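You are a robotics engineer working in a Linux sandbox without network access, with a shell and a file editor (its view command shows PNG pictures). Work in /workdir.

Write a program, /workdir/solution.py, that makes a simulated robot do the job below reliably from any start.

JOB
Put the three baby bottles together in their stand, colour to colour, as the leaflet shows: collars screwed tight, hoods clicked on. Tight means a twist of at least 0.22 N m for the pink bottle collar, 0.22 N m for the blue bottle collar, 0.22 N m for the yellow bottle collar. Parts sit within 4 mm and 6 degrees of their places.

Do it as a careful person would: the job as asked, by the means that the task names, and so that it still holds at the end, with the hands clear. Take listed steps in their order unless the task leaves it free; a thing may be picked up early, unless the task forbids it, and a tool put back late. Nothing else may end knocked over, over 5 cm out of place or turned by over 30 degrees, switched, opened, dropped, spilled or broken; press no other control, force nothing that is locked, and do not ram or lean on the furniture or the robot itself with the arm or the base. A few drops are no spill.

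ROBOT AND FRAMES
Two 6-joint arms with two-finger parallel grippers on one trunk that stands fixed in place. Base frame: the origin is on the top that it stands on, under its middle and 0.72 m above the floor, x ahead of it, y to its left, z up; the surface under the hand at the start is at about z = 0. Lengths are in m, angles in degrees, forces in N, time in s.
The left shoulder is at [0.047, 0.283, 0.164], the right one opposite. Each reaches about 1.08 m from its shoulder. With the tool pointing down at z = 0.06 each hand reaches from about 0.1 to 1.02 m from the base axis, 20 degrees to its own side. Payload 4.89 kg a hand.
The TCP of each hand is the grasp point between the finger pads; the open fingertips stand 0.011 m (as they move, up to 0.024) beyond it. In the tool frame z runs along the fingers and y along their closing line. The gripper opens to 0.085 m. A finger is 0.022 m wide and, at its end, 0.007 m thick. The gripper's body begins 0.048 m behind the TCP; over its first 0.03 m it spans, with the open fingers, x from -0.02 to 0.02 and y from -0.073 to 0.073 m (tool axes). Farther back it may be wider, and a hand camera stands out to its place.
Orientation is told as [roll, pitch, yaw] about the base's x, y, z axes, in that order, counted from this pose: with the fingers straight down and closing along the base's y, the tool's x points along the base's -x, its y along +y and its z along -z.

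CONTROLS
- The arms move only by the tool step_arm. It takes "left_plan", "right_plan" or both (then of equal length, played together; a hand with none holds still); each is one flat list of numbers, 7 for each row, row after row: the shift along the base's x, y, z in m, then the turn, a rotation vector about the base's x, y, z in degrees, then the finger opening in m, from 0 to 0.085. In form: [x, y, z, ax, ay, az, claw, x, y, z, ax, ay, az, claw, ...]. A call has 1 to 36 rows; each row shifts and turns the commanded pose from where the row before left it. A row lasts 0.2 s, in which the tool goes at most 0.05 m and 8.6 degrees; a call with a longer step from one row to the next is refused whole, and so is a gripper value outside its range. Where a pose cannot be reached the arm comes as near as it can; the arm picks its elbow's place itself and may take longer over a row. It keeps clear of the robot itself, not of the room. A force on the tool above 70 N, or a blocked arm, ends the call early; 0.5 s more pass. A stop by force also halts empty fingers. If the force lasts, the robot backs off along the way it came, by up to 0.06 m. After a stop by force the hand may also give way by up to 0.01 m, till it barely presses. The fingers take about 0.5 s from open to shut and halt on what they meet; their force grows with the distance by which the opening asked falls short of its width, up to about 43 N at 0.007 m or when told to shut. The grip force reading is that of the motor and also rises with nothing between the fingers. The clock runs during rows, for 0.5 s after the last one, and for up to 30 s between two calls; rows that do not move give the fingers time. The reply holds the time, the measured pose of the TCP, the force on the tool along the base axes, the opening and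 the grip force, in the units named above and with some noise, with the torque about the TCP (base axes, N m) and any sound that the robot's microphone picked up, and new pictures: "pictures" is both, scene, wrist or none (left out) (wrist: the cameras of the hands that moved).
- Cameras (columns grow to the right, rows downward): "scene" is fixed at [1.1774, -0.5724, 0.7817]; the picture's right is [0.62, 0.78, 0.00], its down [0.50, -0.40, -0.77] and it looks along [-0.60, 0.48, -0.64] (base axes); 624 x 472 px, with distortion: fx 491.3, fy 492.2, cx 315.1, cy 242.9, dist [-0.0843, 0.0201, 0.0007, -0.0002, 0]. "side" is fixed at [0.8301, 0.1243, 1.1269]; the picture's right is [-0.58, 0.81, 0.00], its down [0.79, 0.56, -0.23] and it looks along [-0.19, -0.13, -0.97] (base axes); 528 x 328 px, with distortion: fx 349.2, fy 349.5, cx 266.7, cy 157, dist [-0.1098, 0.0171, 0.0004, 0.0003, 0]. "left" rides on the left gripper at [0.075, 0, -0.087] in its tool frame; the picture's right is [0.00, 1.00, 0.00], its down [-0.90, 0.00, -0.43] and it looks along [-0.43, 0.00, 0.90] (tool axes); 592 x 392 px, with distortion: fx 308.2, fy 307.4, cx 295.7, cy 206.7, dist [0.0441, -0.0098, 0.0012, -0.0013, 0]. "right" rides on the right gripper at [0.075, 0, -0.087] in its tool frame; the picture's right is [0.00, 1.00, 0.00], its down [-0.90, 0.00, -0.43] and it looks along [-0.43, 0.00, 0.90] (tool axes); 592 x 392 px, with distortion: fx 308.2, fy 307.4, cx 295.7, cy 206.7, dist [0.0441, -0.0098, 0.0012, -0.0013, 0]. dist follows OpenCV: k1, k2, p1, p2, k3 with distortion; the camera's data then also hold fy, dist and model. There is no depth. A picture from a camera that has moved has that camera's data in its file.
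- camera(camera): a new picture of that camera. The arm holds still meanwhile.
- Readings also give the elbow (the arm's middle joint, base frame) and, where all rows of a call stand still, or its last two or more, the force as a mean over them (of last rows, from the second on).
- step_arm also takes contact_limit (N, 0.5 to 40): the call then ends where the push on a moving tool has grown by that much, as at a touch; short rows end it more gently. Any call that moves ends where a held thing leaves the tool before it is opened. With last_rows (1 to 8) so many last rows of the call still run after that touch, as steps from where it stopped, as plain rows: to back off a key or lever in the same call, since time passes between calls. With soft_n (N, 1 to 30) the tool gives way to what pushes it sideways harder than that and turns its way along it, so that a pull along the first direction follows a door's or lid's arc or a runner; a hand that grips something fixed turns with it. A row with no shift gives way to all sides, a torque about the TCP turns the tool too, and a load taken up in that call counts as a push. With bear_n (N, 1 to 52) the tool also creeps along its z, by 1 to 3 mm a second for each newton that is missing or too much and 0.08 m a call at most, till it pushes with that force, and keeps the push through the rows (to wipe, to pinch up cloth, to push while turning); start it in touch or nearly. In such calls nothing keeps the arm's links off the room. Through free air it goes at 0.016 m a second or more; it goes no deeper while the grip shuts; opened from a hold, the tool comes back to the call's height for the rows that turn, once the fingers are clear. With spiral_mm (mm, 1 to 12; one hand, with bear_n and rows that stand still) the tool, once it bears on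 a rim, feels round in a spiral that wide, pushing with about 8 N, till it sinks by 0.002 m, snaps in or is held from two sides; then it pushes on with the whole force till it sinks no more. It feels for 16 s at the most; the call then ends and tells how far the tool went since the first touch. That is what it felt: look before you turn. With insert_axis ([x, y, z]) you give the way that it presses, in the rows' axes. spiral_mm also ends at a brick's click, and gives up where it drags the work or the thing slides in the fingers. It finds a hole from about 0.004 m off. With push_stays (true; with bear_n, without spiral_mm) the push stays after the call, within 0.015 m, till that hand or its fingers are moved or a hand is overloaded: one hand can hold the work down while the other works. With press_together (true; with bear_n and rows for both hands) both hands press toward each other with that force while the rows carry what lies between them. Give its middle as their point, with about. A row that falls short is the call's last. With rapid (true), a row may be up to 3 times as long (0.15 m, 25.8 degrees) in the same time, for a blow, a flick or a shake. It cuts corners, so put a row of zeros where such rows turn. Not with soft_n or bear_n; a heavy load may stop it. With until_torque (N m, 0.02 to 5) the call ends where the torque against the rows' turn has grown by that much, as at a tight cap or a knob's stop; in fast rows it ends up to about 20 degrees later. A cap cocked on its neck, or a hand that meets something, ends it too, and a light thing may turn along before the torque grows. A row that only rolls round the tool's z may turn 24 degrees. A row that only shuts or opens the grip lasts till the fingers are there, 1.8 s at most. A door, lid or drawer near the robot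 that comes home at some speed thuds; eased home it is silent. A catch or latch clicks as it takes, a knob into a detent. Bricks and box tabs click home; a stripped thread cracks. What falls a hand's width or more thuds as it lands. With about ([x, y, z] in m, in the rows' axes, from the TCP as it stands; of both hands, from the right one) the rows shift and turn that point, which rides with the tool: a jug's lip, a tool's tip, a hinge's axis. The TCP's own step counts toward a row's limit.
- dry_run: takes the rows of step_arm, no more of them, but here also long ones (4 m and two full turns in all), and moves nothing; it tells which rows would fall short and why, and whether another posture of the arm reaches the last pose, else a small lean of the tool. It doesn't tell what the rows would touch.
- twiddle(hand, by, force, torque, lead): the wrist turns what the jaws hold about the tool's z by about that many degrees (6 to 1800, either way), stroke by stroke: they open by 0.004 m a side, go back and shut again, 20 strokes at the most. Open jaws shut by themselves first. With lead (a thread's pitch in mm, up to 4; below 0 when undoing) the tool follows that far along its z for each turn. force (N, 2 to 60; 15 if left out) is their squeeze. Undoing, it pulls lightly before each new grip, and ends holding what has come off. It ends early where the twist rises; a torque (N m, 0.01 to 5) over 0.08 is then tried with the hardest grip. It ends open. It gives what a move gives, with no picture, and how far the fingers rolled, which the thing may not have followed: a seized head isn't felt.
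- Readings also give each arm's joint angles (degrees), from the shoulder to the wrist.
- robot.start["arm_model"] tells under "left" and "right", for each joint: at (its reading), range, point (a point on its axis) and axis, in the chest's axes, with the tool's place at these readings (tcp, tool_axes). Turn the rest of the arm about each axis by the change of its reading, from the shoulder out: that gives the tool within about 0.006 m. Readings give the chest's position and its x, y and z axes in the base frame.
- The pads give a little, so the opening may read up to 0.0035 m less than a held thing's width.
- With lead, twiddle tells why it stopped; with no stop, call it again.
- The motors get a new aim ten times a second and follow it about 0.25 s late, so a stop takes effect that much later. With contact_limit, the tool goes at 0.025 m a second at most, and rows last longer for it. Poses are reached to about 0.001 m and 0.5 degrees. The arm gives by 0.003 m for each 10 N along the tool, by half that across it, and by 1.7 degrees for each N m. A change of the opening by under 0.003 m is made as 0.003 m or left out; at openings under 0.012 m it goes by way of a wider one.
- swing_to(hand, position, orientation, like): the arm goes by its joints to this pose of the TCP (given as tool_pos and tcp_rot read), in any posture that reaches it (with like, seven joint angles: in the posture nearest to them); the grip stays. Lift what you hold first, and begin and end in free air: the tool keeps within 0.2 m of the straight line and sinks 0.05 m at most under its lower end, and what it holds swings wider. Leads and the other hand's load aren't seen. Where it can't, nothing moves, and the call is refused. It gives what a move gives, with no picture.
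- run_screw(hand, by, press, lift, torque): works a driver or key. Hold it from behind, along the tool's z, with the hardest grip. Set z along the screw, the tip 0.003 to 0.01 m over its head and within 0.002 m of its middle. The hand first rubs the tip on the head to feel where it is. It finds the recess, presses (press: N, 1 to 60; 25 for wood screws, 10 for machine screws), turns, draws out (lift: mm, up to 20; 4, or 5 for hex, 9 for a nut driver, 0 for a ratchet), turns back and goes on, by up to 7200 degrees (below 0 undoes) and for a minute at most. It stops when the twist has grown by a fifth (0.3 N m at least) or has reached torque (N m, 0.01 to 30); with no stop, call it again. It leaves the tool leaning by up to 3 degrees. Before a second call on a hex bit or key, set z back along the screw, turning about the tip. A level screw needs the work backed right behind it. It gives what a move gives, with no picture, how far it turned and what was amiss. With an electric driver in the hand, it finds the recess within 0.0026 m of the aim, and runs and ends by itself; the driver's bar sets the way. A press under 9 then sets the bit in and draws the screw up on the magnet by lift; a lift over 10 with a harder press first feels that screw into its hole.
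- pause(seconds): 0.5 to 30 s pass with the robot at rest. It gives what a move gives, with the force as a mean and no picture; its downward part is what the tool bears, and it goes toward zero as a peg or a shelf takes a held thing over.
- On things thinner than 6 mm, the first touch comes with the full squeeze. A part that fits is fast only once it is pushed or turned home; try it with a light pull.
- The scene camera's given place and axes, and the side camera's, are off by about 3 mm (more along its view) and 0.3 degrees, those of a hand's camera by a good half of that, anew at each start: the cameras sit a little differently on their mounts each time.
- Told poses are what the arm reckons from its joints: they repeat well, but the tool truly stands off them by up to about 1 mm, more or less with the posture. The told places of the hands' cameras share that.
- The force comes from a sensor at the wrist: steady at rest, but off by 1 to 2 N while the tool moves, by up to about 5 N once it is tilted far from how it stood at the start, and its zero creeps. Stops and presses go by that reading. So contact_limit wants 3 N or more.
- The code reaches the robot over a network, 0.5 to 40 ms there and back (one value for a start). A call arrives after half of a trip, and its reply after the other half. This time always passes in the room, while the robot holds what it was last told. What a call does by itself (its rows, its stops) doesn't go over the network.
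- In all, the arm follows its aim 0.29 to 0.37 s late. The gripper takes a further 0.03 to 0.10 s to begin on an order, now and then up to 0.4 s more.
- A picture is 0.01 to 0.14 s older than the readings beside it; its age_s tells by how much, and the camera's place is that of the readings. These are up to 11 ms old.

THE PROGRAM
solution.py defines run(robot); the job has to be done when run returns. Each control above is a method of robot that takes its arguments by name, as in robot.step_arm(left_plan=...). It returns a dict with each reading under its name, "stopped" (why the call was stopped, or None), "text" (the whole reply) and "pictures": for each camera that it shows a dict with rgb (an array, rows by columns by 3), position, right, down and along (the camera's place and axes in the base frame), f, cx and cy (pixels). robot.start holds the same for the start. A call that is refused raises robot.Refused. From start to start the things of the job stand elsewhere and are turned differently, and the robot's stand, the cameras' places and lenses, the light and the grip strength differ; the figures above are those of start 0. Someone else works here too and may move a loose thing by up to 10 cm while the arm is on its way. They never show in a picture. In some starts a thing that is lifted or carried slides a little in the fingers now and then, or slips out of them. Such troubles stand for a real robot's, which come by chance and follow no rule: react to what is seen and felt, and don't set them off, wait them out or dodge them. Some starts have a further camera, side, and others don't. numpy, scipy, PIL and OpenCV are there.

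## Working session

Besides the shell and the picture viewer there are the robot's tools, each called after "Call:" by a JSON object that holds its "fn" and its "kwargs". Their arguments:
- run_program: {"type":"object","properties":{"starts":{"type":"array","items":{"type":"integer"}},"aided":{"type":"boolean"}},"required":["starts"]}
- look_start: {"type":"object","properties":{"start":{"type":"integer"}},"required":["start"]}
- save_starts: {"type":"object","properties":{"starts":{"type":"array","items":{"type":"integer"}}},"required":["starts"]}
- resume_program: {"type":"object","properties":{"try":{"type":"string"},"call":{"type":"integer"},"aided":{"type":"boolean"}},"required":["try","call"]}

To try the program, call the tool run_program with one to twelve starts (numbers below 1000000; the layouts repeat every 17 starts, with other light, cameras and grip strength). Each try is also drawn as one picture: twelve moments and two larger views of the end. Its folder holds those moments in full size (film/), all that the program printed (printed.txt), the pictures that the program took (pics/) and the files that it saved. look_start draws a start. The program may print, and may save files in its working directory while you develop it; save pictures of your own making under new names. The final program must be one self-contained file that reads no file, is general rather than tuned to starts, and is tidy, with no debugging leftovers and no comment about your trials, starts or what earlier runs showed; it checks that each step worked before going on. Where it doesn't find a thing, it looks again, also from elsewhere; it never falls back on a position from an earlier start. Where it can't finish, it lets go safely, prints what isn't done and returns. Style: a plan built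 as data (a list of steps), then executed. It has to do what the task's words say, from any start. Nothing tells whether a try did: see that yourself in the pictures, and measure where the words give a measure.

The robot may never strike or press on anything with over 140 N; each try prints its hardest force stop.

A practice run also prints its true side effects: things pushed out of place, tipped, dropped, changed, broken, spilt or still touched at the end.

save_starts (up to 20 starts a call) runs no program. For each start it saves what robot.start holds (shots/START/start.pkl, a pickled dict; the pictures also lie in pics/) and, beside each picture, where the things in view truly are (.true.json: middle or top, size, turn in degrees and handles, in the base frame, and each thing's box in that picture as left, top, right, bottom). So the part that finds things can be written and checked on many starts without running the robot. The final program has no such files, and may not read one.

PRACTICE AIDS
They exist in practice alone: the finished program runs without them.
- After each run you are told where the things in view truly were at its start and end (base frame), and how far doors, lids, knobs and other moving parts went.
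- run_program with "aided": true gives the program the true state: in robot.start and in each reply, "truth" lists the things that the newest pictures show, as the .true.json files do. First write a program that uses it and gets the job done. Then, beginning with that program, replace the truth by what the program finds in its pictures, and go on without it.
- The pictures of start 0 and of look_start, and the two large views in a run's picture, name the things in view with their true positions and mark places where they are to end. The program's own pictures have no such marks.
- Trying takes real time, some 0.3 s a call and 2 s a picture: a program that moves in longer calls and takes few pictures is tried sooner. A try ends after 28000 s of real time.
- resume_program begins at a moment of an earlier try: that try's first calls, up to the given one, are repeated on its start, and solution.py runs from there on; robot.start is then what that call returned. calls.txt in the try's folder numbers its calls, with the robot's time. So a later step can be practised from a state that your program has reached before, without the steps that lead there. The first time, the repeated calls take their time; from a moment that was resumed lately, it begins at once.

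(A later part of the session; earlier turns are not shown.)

```bash
cd /workdir && cat src/f_find.py src/g_grasp.py
```

```text
# ---------------------------------------------------------------------------- finding things

BELIEVABLE = 0.27       # least support for a thing to count as seen
PART_LEVELS = np.arange(0.009, 0.11, 0.007)


def grid_points(xs, ys, z):
    return block_piece(xs, ys, (z,))


def find_leaflet(views):
    inside = grid_points(np.linspace(-190, 190, 8), np.linspace(20, 280, 6), 0)
    outside = np.vstack([grid_points((-240, 240), np.linspace(20, 280, 6), 0),
                         grid_points(np.linspace(-190, 190, 8), (-25, 325), 0)])
    poses = [Thing(LEAFLET, "", 0.005 * UP, turn(yaw * UP) @ turn([LEAFLET_LEAN, 0, 0]))
             for yaw in range(0, 360, 5)]
    volume = Volume(views, 0.01, np.arange(-0.02, 0.3, 0.02), (-0.3, -0.9), (1.0, 0.9))
    guesses = volume.search(poses, lambda pose: [("pale", 1, pose.place(inside)),
                                                 ("pale", -1, pose.place(outside))], 0.05, 0.15)[:3]
    fits = [refit(guess, views, LEANING, reaches=(0.03, 0.02, 0.012, 0.008, 0.005))
            for guess in guesses]
    return max(zip(guesses, fits), key=lambda pair: pair[0].support + pair[1].support,
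               default=(None, None))[1]


def find_stand(views):
    inside = grid_points((-120, -45, 45, 120), (-30, 0, 30), 22)
    outside = grid_points(np.linspace(-120, 120, 6), (-58, 58), 22)

    def marks(pose):
        return [("pale", 1, pose.place(inside)), ("pale", -1, pose.place(outside)),
                *((colour, 0.5, pose.place(np.vstack([grid_points((x - 8, x + 8), (y,), 5),
                                                      grid_points((x - 10, x + 10), (-32,), 22)])))
                  for colour, (x, y) in SOCKETS.items())]

    poses = [Thing(STAND, "", np.zeros(3), turn(yaw * UP)) for yaw in range(0, 360, 4)]
    guesses = Volume(views, 0.005, (0.005, 0.022)).search(poses, marks, 0.05, 0.8)
    return refit(guesses[0], views, LEVEL, reaches=WIDE[:-2]) if guesses else None


def nearest_views(thing, views, count=6):
    """The closest views that have the thing's middle in sight."""
    centre = thing.centre[None]
    views = [view for view in views
             if view.local(centre)[0, 2] > 0.05 and view.sees(centre, view.project(centre))[0]]
    return sorted(views, key=lambda view: norm(view.position - centre))[:count]


def overlap(a, b):
    """How deep a part reaches into another thing."""
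    spheres = a.spheres()
    return -clearance(spheres[:, :3], spheres[:, 3], b.obstacles(), floor=-1.0)


def find_boards(volume, views):
    def rim(x, y):
        return np.vstack([grid_points((-x, x), np.linspace(-y, y, 12), 10),
                          grid_points(np.linspace(-x, x, 12), (-y, y), 10)])

    poses = [Thing(BOARD, "", np.zeros(3), turn(yaw * UP)) for yaw in range(0, 180, 2)]
    guesses = volume.search(poses, lambda pose: [("light", 1, pose.place(rim(133, 115))),
                                                 ("light", -1, pose.place(rim(144, 126)))],
                            0.2, 0.2)
    return [refit(guess, nearest_views(guess, views), LEVEL) for guess in guesses[:2]]


def find_posts(volume, parts, boards):
    """Posts are told by their dark holes in a ring of wood, or by a vent that stands in them."""
    pose = Thing(POST, "", 0.01 * UP, np.eye(3))
    ring = round_piece((34, 8.5))[::4]
    guesses = volume.search([pose], lambda _: [("dark", 1, pose.place(0.034 * UP[None])),
                                               ("dark", -1, pose.place(ring)),
                                               ("wood", 0.5, pose.place(ring))], 0.02, 0.8)
    guesses[:0] = [pose.moved(part.position * [1, 1, 0]) for part in parts
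                   if part.shape is VENT and part.tilt < 10]
    return [guess for guess in guesses
            if any(board.obstacles()[0].distance(guess.position) < 0.002 for board in boards)]


def resting_poses(shape, colour):
    """Upright, on its side in any direction, and upside down."""
    def rest(yaw, tilt):
        thing = Thing(shape, colour, np.zeros(3), turn(yaw * UP) @ turn([0, tilt, 0]))
        return thing.moved([*-thing.centre[:2], 0.005 - thing.lowest])

    return [rest(0, 0)], [rest(yaw, shape.lies_at) for yaw in range(0, 360, 12)], [rest(0, 180)]


def part_marks(pose):
    """Its tint within it, and none of that beside it."""
    ring = heading(np.arange(0, 360, 45.0))
    inside, beside = [], []
    for low, high, radius in MM * np.array(pose.shape.solids):
        for height in np.linspace(low, high, int((high - low) / 0.015) + 3)[1:-1]:
            inside.append(height * UP + (0.7 * radius * ring if radius > 0.01 else ring[:1] * 0))
            beside.append(height * UP + (radius + 0.012) * ring[np.abs(ring @ pose.axes[2]) < 0.5])
    tint = pose.outlines()[0].tint
    marks = [(tint, 1, pose.place(np.vstack(inside))), (tint, -0.5, pose.place(np.vstack(beside)))]
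    if pose.shape is BOTTLE:
        marks.append((pose.colour, 1.5, pose.place(0.061 * UP + 0.024 * ring)))
    return marks


def merit(part):
    """How believable a fitted part is: well seen, resting on something, and rather upright."""
    floating = (8 * max(part.lowest - 0.014, 0) + 20 * max(part.lowest - 0.026, 0)
                + 20 * max(-0.004 - part.lowest, 0))
    return part.support - floating - 0.02 * part.tilt / 90


def find_parts(volume, views, wanted, fixed, earlier):
    """The most believable set of the wanted parts, each given as a shape and a colour, from
    earlier candidates and from what the views show between the fixed things."""
    def free(part, others):
        return all(overlap(part, other) < 0.008 for other in others)

    fixed = [thing for thing in fixed if thing.shape not in (BOARD, POST)]
    candidates = list(earlier)
    for shape, colour in dict.fromkeys(wanted):
        for poses in resting_poses(shape, colour):
            guesses = [guess for guess in volume.search(poses, part_marks, 0.02, 0.15)
                       if volume.on_table(guess.centre) and free(guess.moved(0.012 * UP), fixed)]
            for guess in guesses[:2 + wanted.count((shape, colour))]:
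                candidates.append(refit(guess, nearest_views(guess, views), reaches=WIDE))
    found, wanted = [], list(wanted)
    for part in sorted(candidates, key=lambda part: -merit(part) - 0.04 * (part in earlier)):
        kind = part.shape, part.colour
        if merit(part) > BELIEVABLE and kind in wanted and free(part, fixed + found):
            wanted.remove(kind)
            found.append(part)
    return found

# ---------------------------------------------------------------------------- choosing grasps

LIFT = 0.06
SWEEP = 36.0            # of a stroke of the wrist while the other hand holds the bottle
ROLLS = np.arange(0, 360, 10.0)
SLANTS = (0, 15, 30, 45, 60, 70, 78, 84, 90)
SPARE_SLANTS = (*SLANTS, 105, 120, 135, 150, 165, 180)
Grasp = namedtuple("Grasp", "cost arm grip held posture")
Meeting = namedtuple("Meeting", "posture grasps")   # the first hand's posture, the second's grasps


def in_hand(part, grip, slant):
    """The part in the tool's frame, with its axis at this angle to the fingers."""
    sine, cosine = np.sin(np.radians(slant)), np.cos(np.radians(slant))
    axis, tip = np.array([sine, 0, -cosine]), fingertip(grip.width)
    if grip in part.shape.grips:
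        anchor = np.array([-0.005 * sine, 0, tip - grip.depth])
        height = grip.height + (anchor - [-0.011 * np.sign(sine), 0, tip]) @ axis
    else:
        anchor, height = np.array([0, 0, tip - grip.depth]), grip.height
    return replace(part, position=anchor - height * axis, axes=frame_around(axis))


def holds(part, grips, slants):
    """Each way to hold a part so that only the pads touch it, with its penalty; best first."""
    signed = sorted({sign * slant for slant in slants for sign in (1, -1)} - {-180})
    options = [(grip.penalty + abs(slant - slants[0]) / 45, grip, slant)
               for grip in grips for slant in signed]
    for penalty, grip, slant in sorted(options):
        held = in_hand(part, grip, slant)
        hand = np.vstack([hand_spheres(grip.width), hand_spheres(grip.opening)])
        hand = hand[hand[:, 3] > 0]
        if clearance(hand[:, :3], hand[:, 3], held.obstacles(), floor=-1.0) > 0.001:
            yield penalty, grip, held


def tool_poses(held, part):
    """The poses of the tool, all round the part's axis, in which it has the part like this."""
    axes = frame_around(part.axis) @ turn(ROLLS[:, None] * UP) @ frame_around(held.axis).T
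    return part.position - axes @ held.position, axes


def pose_costs(arm, positions, axes, stations, obstacles):
    """How tight it is for the arm at each pose of the tool, taken over all stations: spheres
    on the tool, and a shift from that pose."""
    gaps, slack = np.full(len(axes), np.inf), np.full(len(axes), np.inf)
    for spheres, shift in stations:
        alive = gaps > 0.0015
        if alive.any():
            postures = arm.chain.solve(positions + shift, axes)[alive]
            gaps[alive] = np.minimum(gaps[alive], arm.gaps(postures, spheres, obstacles, -0.012))
            slack[alive] = np.minimum(slack[alive], arm.chain.slack(postures))
    costs = 4 * np.clip(1 - gaps / 0.014, 0, 1) ** 2 + np.clip(1 - slack / 12, 0, 1)
    return np.where(gaps > 0.0015, costs, np.inf)


def hold_costs(arm, held, grip, part, rise, obstacles):
    """For each of the tool's poses round the part: the posture, and how awkward it is to come
    along the fingers, shut them and rise by this much."""
    positions, axes = tool_poses(held, part)
    shut, wide = hand_spheres(grip.width), hand_spheres(grip.opening)
    boards = [thing.obstacles()[0] for thing in arm.things if thing.shape is BOARD]
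    hands = positions[:, None] + shut[:, :3] @ np.swapaxes(axes, 1, 2)
    above = clearance(hands, shut[:, 3], boards) > 0.0012
    stations = [(np.vstack([shut, wide]), 0),
                *((wide, -share * APPROACH * axes[above, :, 2]) for share in (1, 0.5, 0.25)),
                *((shut, share * rise * UP) for share in (1, 0.5, 0.25) if rise)]
    costs = np.full(len(axes), np.inf)
    costs[above] = pose_costs(arm, positions[above], axes[above], stations, obstacles)
    return arm.chain.solve(positions, axes), costs


def beside(arm, *without):
    """What a hand has to keep clear of when it works down on the table or a board."""
    return arm.fixtures([*without, *(thing for thing in arm.things if thing.shape is BOARD)])


def placing_costs(arm, held, grip, goal, without=()):
    obstacles = beside(arm, *without) + arm.other.body(arm.other.home)
    return hold_costs(arm, held, grip, goal, goal.shape.hover - goal.shape.seat, obstacles)


def best_grasps(arms, part, options, others=None, goal=None, without=()):
    """Grasps of a part, best first; with a goal, those that can also put it there. Others are
    the solids of a hand that has the part; without them the other arm is taken to be at rest."""
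    grasps = []
    for penalty, grip, held in options:
        if grasps and penalty > grasps[0].cost:
            break
        for arm in arms:
            obstacles = beside(arm, part, *without) + (others or arm.other.body(arm.other.home))
            postures, costs = hold_costs(arm, held, grip, part, 0 if others else LIFT, obstacles)
            if goal and np.isfinite(costs).any():
                costs += placing_costs(arm, held, grip, goal, [part, *without])[1].min()
            costs += (penalty + angle_between(tool_poses(held, part)[1][..., 2], -UP) / 60
                      + np.nan_to_num(norm((postures - arm.posture) * JOINT_COST)) / 300)
            grasps += [Grasp(costs[k], arm, grip, held, postures[k]) for k in np.argsort(costs)[:3]
                       if np.isfinite(costs[k])]
        grasps.sort(key=lambda grasp: grasp.cost)
    return grasps


def free_air(arm, held, above):
    """Postures in which the arm has a part well up in the air, not far from a place."""
    count = 400
    places = above * [1, 1, 0] + arm.random.uniform([-0.05, -0.15, 0.2], [0.15, 0.15, 0.38],
                                                    (count, 3))
    leans = heading(arm.random.uniform(0, 360, count)) * arm.random.uniform(0, 80, (count, 1))
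    axes = turn(leans) @ turn(arm.random.uniform(0, 360, (count, 1)) * UP) @ TOOL_DOWN
    postures = arm.chain.solve(places, axes)
    spheres = np.vstack([hand_spheres(FULL_OPEN), held.spheres()])
    return postures[(arm.gaps(postures, spheres, arm.fixtures(), CRUISE) > 0.025)
                    & (arm.chain.slack(postures) > 15)][:40]


def best_meeting(grasp, postures, options, sweep=0.0, **terms):
    """Where the hand with this grasp best offers its part to the other hand, or None. It is
    left room to open, and to turn by the sweep or else to draw back."""
    arm, options, meetings = grasp.arm, list(options), []
    wide = np.vstack([hand_spheres(grasp.grip.width), hand_spheres(grasp.grip.opening)])
    for posture in postures:
        position, axes, _ = arm.chain.frames(posture)
        then = (posture + [0, 0, 0, 0, 0, sweep] if sweep
                else arm.chain.solve(position - APPROACH * axes[:, 2], axes))
        if arm.gaps(then[None], wide, arm.fixtures(terms["without"]))[0] > 0.003:
            others = [solid for step in np.linspace(posture, then, 3) for solid in arm.body(step, wide)]
            grasps = best_grasps([arm.other], grasp.held.carried(position, axes), options, others,
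                                 **terms)
            meetings += [Meeting(posture, grasps)] if grasps else []
            if len(meetings) == 3:
                break
    return min(meetings, key=lambda meeting: meeting.grasps[0].cost, default=None)


def fetching(arms, part, goal):
    """Grasps of a part, and the meeting at which it has to change hands, if any."""
    shape = part.shape
    grasps = best_grasps(arms, part, holds(part, shape.grips, SLANTS), goal=goal)
    if grasps:
        return grasps, None
    slants = sorted(SPARE_SLANTS, key=lambda slant: abs(slant - part.tilt))
    grasps = best_grasps(arms, part, holds(part, shape.spare_grips, slants))
    grasps += best_grasps(arms, part, holds(part, shape.grips, SLANTS))
    for grasp in list({id(grasp.held): grasp for grasp in grasps[::-1]}.values())[::-1][:4]:
        meeting = best_meeting(grasp, free_air(grasp.arm, grasp.held, goal.position),
                               holds(part, shape.grips[::2], SLANTS[::2]), goal=goal, without=[part])
        if meeting:
            return [grasp], meeting
    return None


def tightening(arms, bottle):
    """A grasp of a closed bottle's collar, the meeting at which the other hand holds the bottle,
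    and whether it has to be lifted out of the stand for that."""
    grip = CLOSED.grips[0]
    held = in_hand(bottle, grip, 0)
    side_holds = list(holds(bottle, CLOSED.spare_grips[:2], (70, 80, 60, 90)))
    ways = []
    for arm in arms:
        postures, costs = placing_costs(arm, held, grip, bottle, [bottle])
        good = np.flatnonzero(costs < 1.2)
        ways += [(Grasp(costs[good[0]], arm, grip, held, postures[good[0]]),
                  postures[good][np.argsort(np.abs(postures[good, 5]))])] if len(good) else []
    for lifted, (grasp, postures) in itertools.product((False, True), ways):
        places = free_air(grasp.arm, held, bottle.position) if lifted else postures[::2]
        meeting = best_meeting(grasp, places, side_holds, SWEEP, without=[bottle])
        if meeting and (lifted or meeting.grasps[0].cost < 4):
            return grasp._replace(posture=postures[0]), meeting, lifted
    return None


def pushing(arms, leaflet, shift):
    """An arm, and postures from which its shut fingers can push the leaflet's edge along."""
    way, shut = unit(shift), hand_spheres(0.0)
    side = -np.sign(way @ leaflet.axes[:, 0])
    edge = leaflet.place(np.array([[side * 0.21, up, 0] for up in (0.05, 0.08, 0.11, 0.14)]))
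    frames = np.array([turn(lean * heading(towards)) @ tool_axes(yaw) for yaw in range(0, 360, 15)
                       for lean, towards in [(0, 0), *((20, a) for a in range(0, 360, 90))]])
    axes = np.tile(frames, (len(edge), 1, 1))
    starts = np.repeat(edge, len(frames), axis=0) - 0.012 * axes[..., 2] - 0.036 * way
    for arm in sorted(arms, key=lambda arm: norm(arm.chain.base - edge[0])):
        others = arm.fixtures([leaflet]) + arm.other.body(arm.other.home)
        costs = (pose_costs(arm, starts, axes, [(shut, 0), (shut, 0.05 * UP)],
                            others + leaflet.obstacles())
                 + pose_costs(arm, starts, axes, [(shut, shift), (shut, shift + 0.05 * UP)],
                              others + leaflet.moved(shift).obstacles())
                 + pose_costs(arm, starts, axes, [(shut, shift + 0.024 * way)], others))
        best = [k for k in np.argsort(costs + starts[:, 2])[:4] if costs[k] < 2.5]
        if best:
            return arm, arm.chain.solve(starts[best], axes[best])
    return None
```

```bash
cd /workdir && cat src/h_table.py
```

```text
# ---------------------------------------------------------------------------- knowing the table

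SURVEY_SPOTS = [(0.62, 0.15), (0.62, 0.42), (0.4, 0.48), (0.38, 0.2), (0.16, 0.15)]
LEAFLET_PLACES = (0.0, 0.02, -0.02, 0.035, -0.035)      # how far aside it may be slid


def kind(shape, colour):
    """Vents and teats suit any bottle."""
    return shape, "" if shape in (VENT, TEAT) else colour


class Table:
    """The two arms, and all that is known of the things on the table."""

    def __init__(self, robot):
        self.robot, self.things = robot, []
        self.arms = Arm(robot, "left", self.things), Arm(robot, "right", self.things)
        self.arms[0].other, self.arms[1].other = self.arms[::-1]
        self.stand = self.leaflet = self.leaflet_was = None
        self.stacks = {colour: [] for colour in COLOURS}    # the parts in place, bottom first
        self.spare = [kind(shape, colour) for shape in (BOTTLE, VENT, TEAT, COLLAR, HOOD)
                      for colour in COLOURS]                # those that are not
        self.askew = {}                                     # those that lie on top of a stack
        self.earlier_views = {}

    def stacked(self):
        return sum(self.stacks.values(), list(self.askew.values()))

    def loose(self):
        return [thing for thing in self.things if thing.shape.grips and thing not in self.stacked()]

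    def around(self, place, without=(), within=0.14):
        """The things that may hide something at this place."""
        return [thing for thing in self.things if thing not in without and thing.shape is not BOARD
                and norm((thing.centre - place)[:2]) < within + 0.1 * (thing.shape is STAND)]

    def seat(self, shape, colour):
        """A part as it should stand on the stack of this colour."""
        stack = self.stacks[colour]
        place = (stack[-1].position if stack and stack[0].shape is not shape
                 else self.stand.place(MM * np.array([*SOCKETS[colour], 0])))
        return Thing(*kind(shape, colour), np.append(place[:2], shape.seat), np.eye(3))

    def has(self, shape, colour):
        return any(part.shape is shape for part in self.stacks[colour])

    def add_to_stack(self, part, colour):
        """Note a part that was seen on top of this stack, in its place or askew."""
        self.things.append(part)
        if self.is_seated(part, colour):
            part.axes, part.position = np.eye(3), np.append(part.centre[:2], part.shape.seat)
            self.spare.remove((part.shape, part.colour))
            self.stacks[colour].append(part)
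        else:
            self.askew[colour] = part

    def take_off_stack(self, colour):
        part = self.stacks[colour].pop()
        self.spare.append((part.shape, part.colour))
        self.things.remove(part)
        return part

    def clear_way(self, arm):
        """Get the other arm out of this one's way."""
        try:
            arm.other.park()
        except Trouble:
            arm.park()
            arm.other.park()

    def looks(self, place, distance, tilts, arm=None, without=(), unlike=()):
        """Views of a place from different sides, by this arm or else the one that sees it best."""
        def ease(arm):
            costs = arm.lookouts(place, distance, tilts[0], without=without)[1]
            return np.mean(costs[:20]) if len(costs) else np.inf

        arm, views = arm if arm and np.isfinite(ease(arm)) else min(self.arms, key=ease), []
        self.clear_way(arm)
        arm.opening = FULL_OPEN
        for tilt in tilts:
            views.append(arm.look(place, distance, tilt, unlike=[*unlike, *views], without=without))
        return views

    # ---- the first look round

    def get_bearings(self):
        """Find the leaflet and the stand from high up, then calibrate the cameras on the stand."""
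        first, mounts = self.arms[0], {arm.side: arm.mount for arm in self.arms}
        views = [first.view(picture, mounts.get(name, np.zeros(6)))
                 for name, picture in self.robot.start["pictures"].items()]
        for dip, spin in ((25, 0), (0, 90), (0, -90), (10, 160)):
            for arm in self.arms:
                head, lean = arm.posture[0], min(arm.posture[1], 0)
                arm.follow([arm.posture, np.array([head, lean, 65 - lean, dip, 90, spin])])
            views += [arm.picture() for arm in self.arms]
            views.append(first.view(self.robot.camera(camera="scene")["pictures"]["scene"],
                                    np.zeros(6)))
            self.leaflet, self.stand = find_leaflet(views), find_stand(views)
            if all(thing and thing.support > BELIEVABLE for thing in (self.leaflet, self.stand)):
                break
        else:
            raise Trouble("the stand or the leaflet is nowhere to be seen")
        self.stand.position[2] = 0.0
        self.things += [self.leaflet, self.stand]
        for arm in self.arms:
            arm.settle_in()
        views = [view for view in views if any(view.mount is arm.mount for arm in self.arms)]
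        for arm in self.arms:
            own = self.looks(self.stand.centre, 0.28, (35, 10, 45, 25), arm, [self.stand])
            self.stand.become(refit(self.stand, own, LEVEL, reaches=WIDE, calibrate=True))
            views += own
        self.survey(views)
        self.leaflet_was = replace(self.leaflet)

    def survey(self, views=()):
        """Look over the whole table, each time from other sides than before."""
        views = list(views)
        for arm in self.arms[::-1]:
            for x, y in SURVEY_SPOTS:
                spot = (x, y * np.sign(arm.chain.base[1]), 0.02)
                if self.leaflet.obstacles()[0].distance(np.array(spot)) > 0.09:
                    before = self.earlier_views.setdefault(spot, [])
                    with suppress(Trouble):
                        before += self.looks(np.array(spot), 0.36, (25 if before else 10,), arm,
                                             self.loose(), before[-2:])
                        views.append(before[-1])
        for view in views:
            view.follow_mount()
            view.screens = []
        self.leaflet.become(refit(self.leaflet, views, LEANING, reaches=WIDE))
        for view in views:
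            view.screens = self.leaflet.obstacles()[:1]
        volume = Volume(views, 0.004, PART_LEVELS)
        if not any(thing.shape is BOARD for thing in self.things):
            self.things += find_boards(volume, views)
        self.review(volume, views, self.loose())
        for arm in self.arms:
            arm.settle_in()

    def review(self, volume, views, parts):
        """Bring the loose parts up to date. Those given should show in the views; if one does
        not, it stays as a faint obstacle till it turns up elsewhere."""
        loose = self.loose()
        earlier = [part for part in loose if part not in parts]
        for part in parts:
            earlier += [refit(part, nearest_views(part, views), reaches=WIDE,
                              among=self.around(part.centre, [part])),
                        replace(part, support=BELIEVABLE + 0.03)]
        fixed = [thing for thing in self.things if thing not in loose]
        found = find_parts(volume, views, self.spare, fixed, earlier)
        boards = [thing for thing in fixed if thing.shape is BOARD]
        for post in find_posts(volume, found, boards):
            posts = [thing.position for thing in fixed if thing.shape is POST]
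            if len(posts) < len(COLOURS) and all(norm(post.position - p) > 0.03 for p in posts):
                fixed.append(post)
        self.things[:] = fixed + found

    # ---- closer looks

    def inspect(self, part, arm):
        """Look at a loose part closely, following it if it has moved; returns it and the views."""
        for _ in range(3):
            spot = part.centre
            views = self.looks(spot, 0.24, (28, 28), arm, [part])
            self.review(Volume(views, 0.004, PART_LEVELS, spot[:2] - 0.17, spot[:2] + 0.17), views,
                        [other for other in self.loose() if norm(other.centre - spot) < 0.13])
            alike = [other for other in self.loose() if norm(other.centre - spot) < 0.17
                     and (other.shape, other.colour) == (part.shape, part.colour)]
            part = min(alike, key=lambda other: norm(other.centre - spot), default=None)
            if part is None:
                break
            if part.support <= BELIEVABLE + 0.04:
                self.things.remove(part)
                break
            if norm(part.centre - spot) < 0.03:
                return part, views
        raise Trouble("the part is not where it was")

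    def is_seated(self, part, colour):
        off = part.position - self.seat(part.shape, colour).position
        return part.tilt < 5.5 and norm(off[:2]) < 0.0035 and -THREAD - 0.002 < off[2] < 0.003

    def move_stand(self, fitted):
        fitted = fitted.moved(-fitted.position[2] * UP)
        for part in self.stacked():
            part.become(part.seen_from(self.stand.position, self.stand.axes)
                        .carried(fitted.position, fitted.axes))
        self.stand.become(fitted)

    def follow_stand(self, views, among=()):
        """The stand slides easily: refit it, with all that is in it. Tells whether it shows."""
        stand = refit(self.stand, views, LEVEL, reaches=WIDE,
                      among=[*among, *self.around(self.stand.centre, [self.stand], 0.2)])
        if stand.support > BELIEVABLE:
            self.move_stand(stand)
        return stand.support > BELIEVABLE

    def refit_stacked(self, part, views, among=()):
        seen = refit(part, views, STACKED, among=[*among, *self.around(part.centre, [part])])
        if seen.support < BELIEVABLE:
            raise Trouble(f"the {part} is not in its place")
        part.position = np.append(seen.position[:2], part.position[2])

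    def check_stack(self, colour, coming):
        """After a mishap: find the stand again, and see which parts are in place on it. The part
        that was coming may have fallen into place as well, or lie askew on top."""
        stack = self.stacks[colour]
        spot = self.seat(coming, colour).centre
        views = self.looks(spot, 0.28, (25, 55, 55), without=self.stacked() + [self.stand])
        if not self.follow_stand(views):
            stand = find_stand(views)
            if stand is None or stand.support < BELIEVABLE:
                raise Trouble("the stand is not where it was")
            self.move_stand(stand)
        top = self.askew.pop(colour, None)
        if top is None and kind(coming, colour) in self.spare and not self.has(coming, colour):
            top = self.seat(coming, colour)
        self.things[:] = [thing for thing in self.things if thing is not top]
        if top:
            seen = settle(top, views, reaches=WIDE, among=self.around(spot))
            if seen.support > BELIEVABLE + 0.1 and seen.position[2] > top.shape.seat - 0.007:
                return self.add_to_stack(seen, colour)
        while stack:
            top = self.take_off_stack(colour)
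            seen = settle(top, views, reaches=WIDE, among=self.around(spot))
            if seen.support > BELIEVABLE / 2:
                return self.add_to_stack(seen if seen.support > BELIEVABLE else top, colour)

    # ---- making room

    def with_room(self, plan):
        """What the plan gives; if it gives nothing, after the leaflet has been slid aside."""
        if found := plan():
            return found
        now, along = replace(self.leaflet), self.leaflet_was.axes[:, 0]
        aside = (now.centre - self.leaflet_was.centre) @ along
        for arm in self.arms:
            self.clear_way(arm)
        for place in sorted(LEAFLET_PLACES, key=lambda place: abs(place - aside))[1:]:
            shift = (place - aside) * along
            self.put_leaflet(now.moved(shift))
            helps = plan()
            self.put_leaflet(now)
            if helps and (push := pushing(self.arms, self.leaflet, shift)):
                self.slide_leaflet(*push, shift)
                if found := plan():
                    return found
                break
        raise Trouble("there is no room for the hands")

    def put_leaflet(self, pose):
        self.leaflet.become(pose)
        for arm in self.arms:
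            arm.settle_in()

    def slide_leaflet(self, arm, postures, shift):
        arm.set_opening(0.0)
        arm.travel(*postures)
        hand = arm.body()[-1]
        gap = clearance(hand.centres, hand.radii, self.leaflet.obstacles()[:1], floor=-1.0)
        arm.shift(shift + (gap + 0.002) * unit(shift), pace=0.004, contact_limit=15)
        arm.shift(-0.02 * unit(shift), pace=0.01)
        self.put_leaflet(self.leaflet.moved(shift))
        arm.park()
        views = self.looks(self.leaflet.centre, 0.42, (35, 35), without=[self.leaflet])
        for view in views:
            view.screens = []
        self.put_leaflet(refit(self.leaflet, views, LEANING, reaches=(0.025, 0.02, *WIDE[:5])))
```

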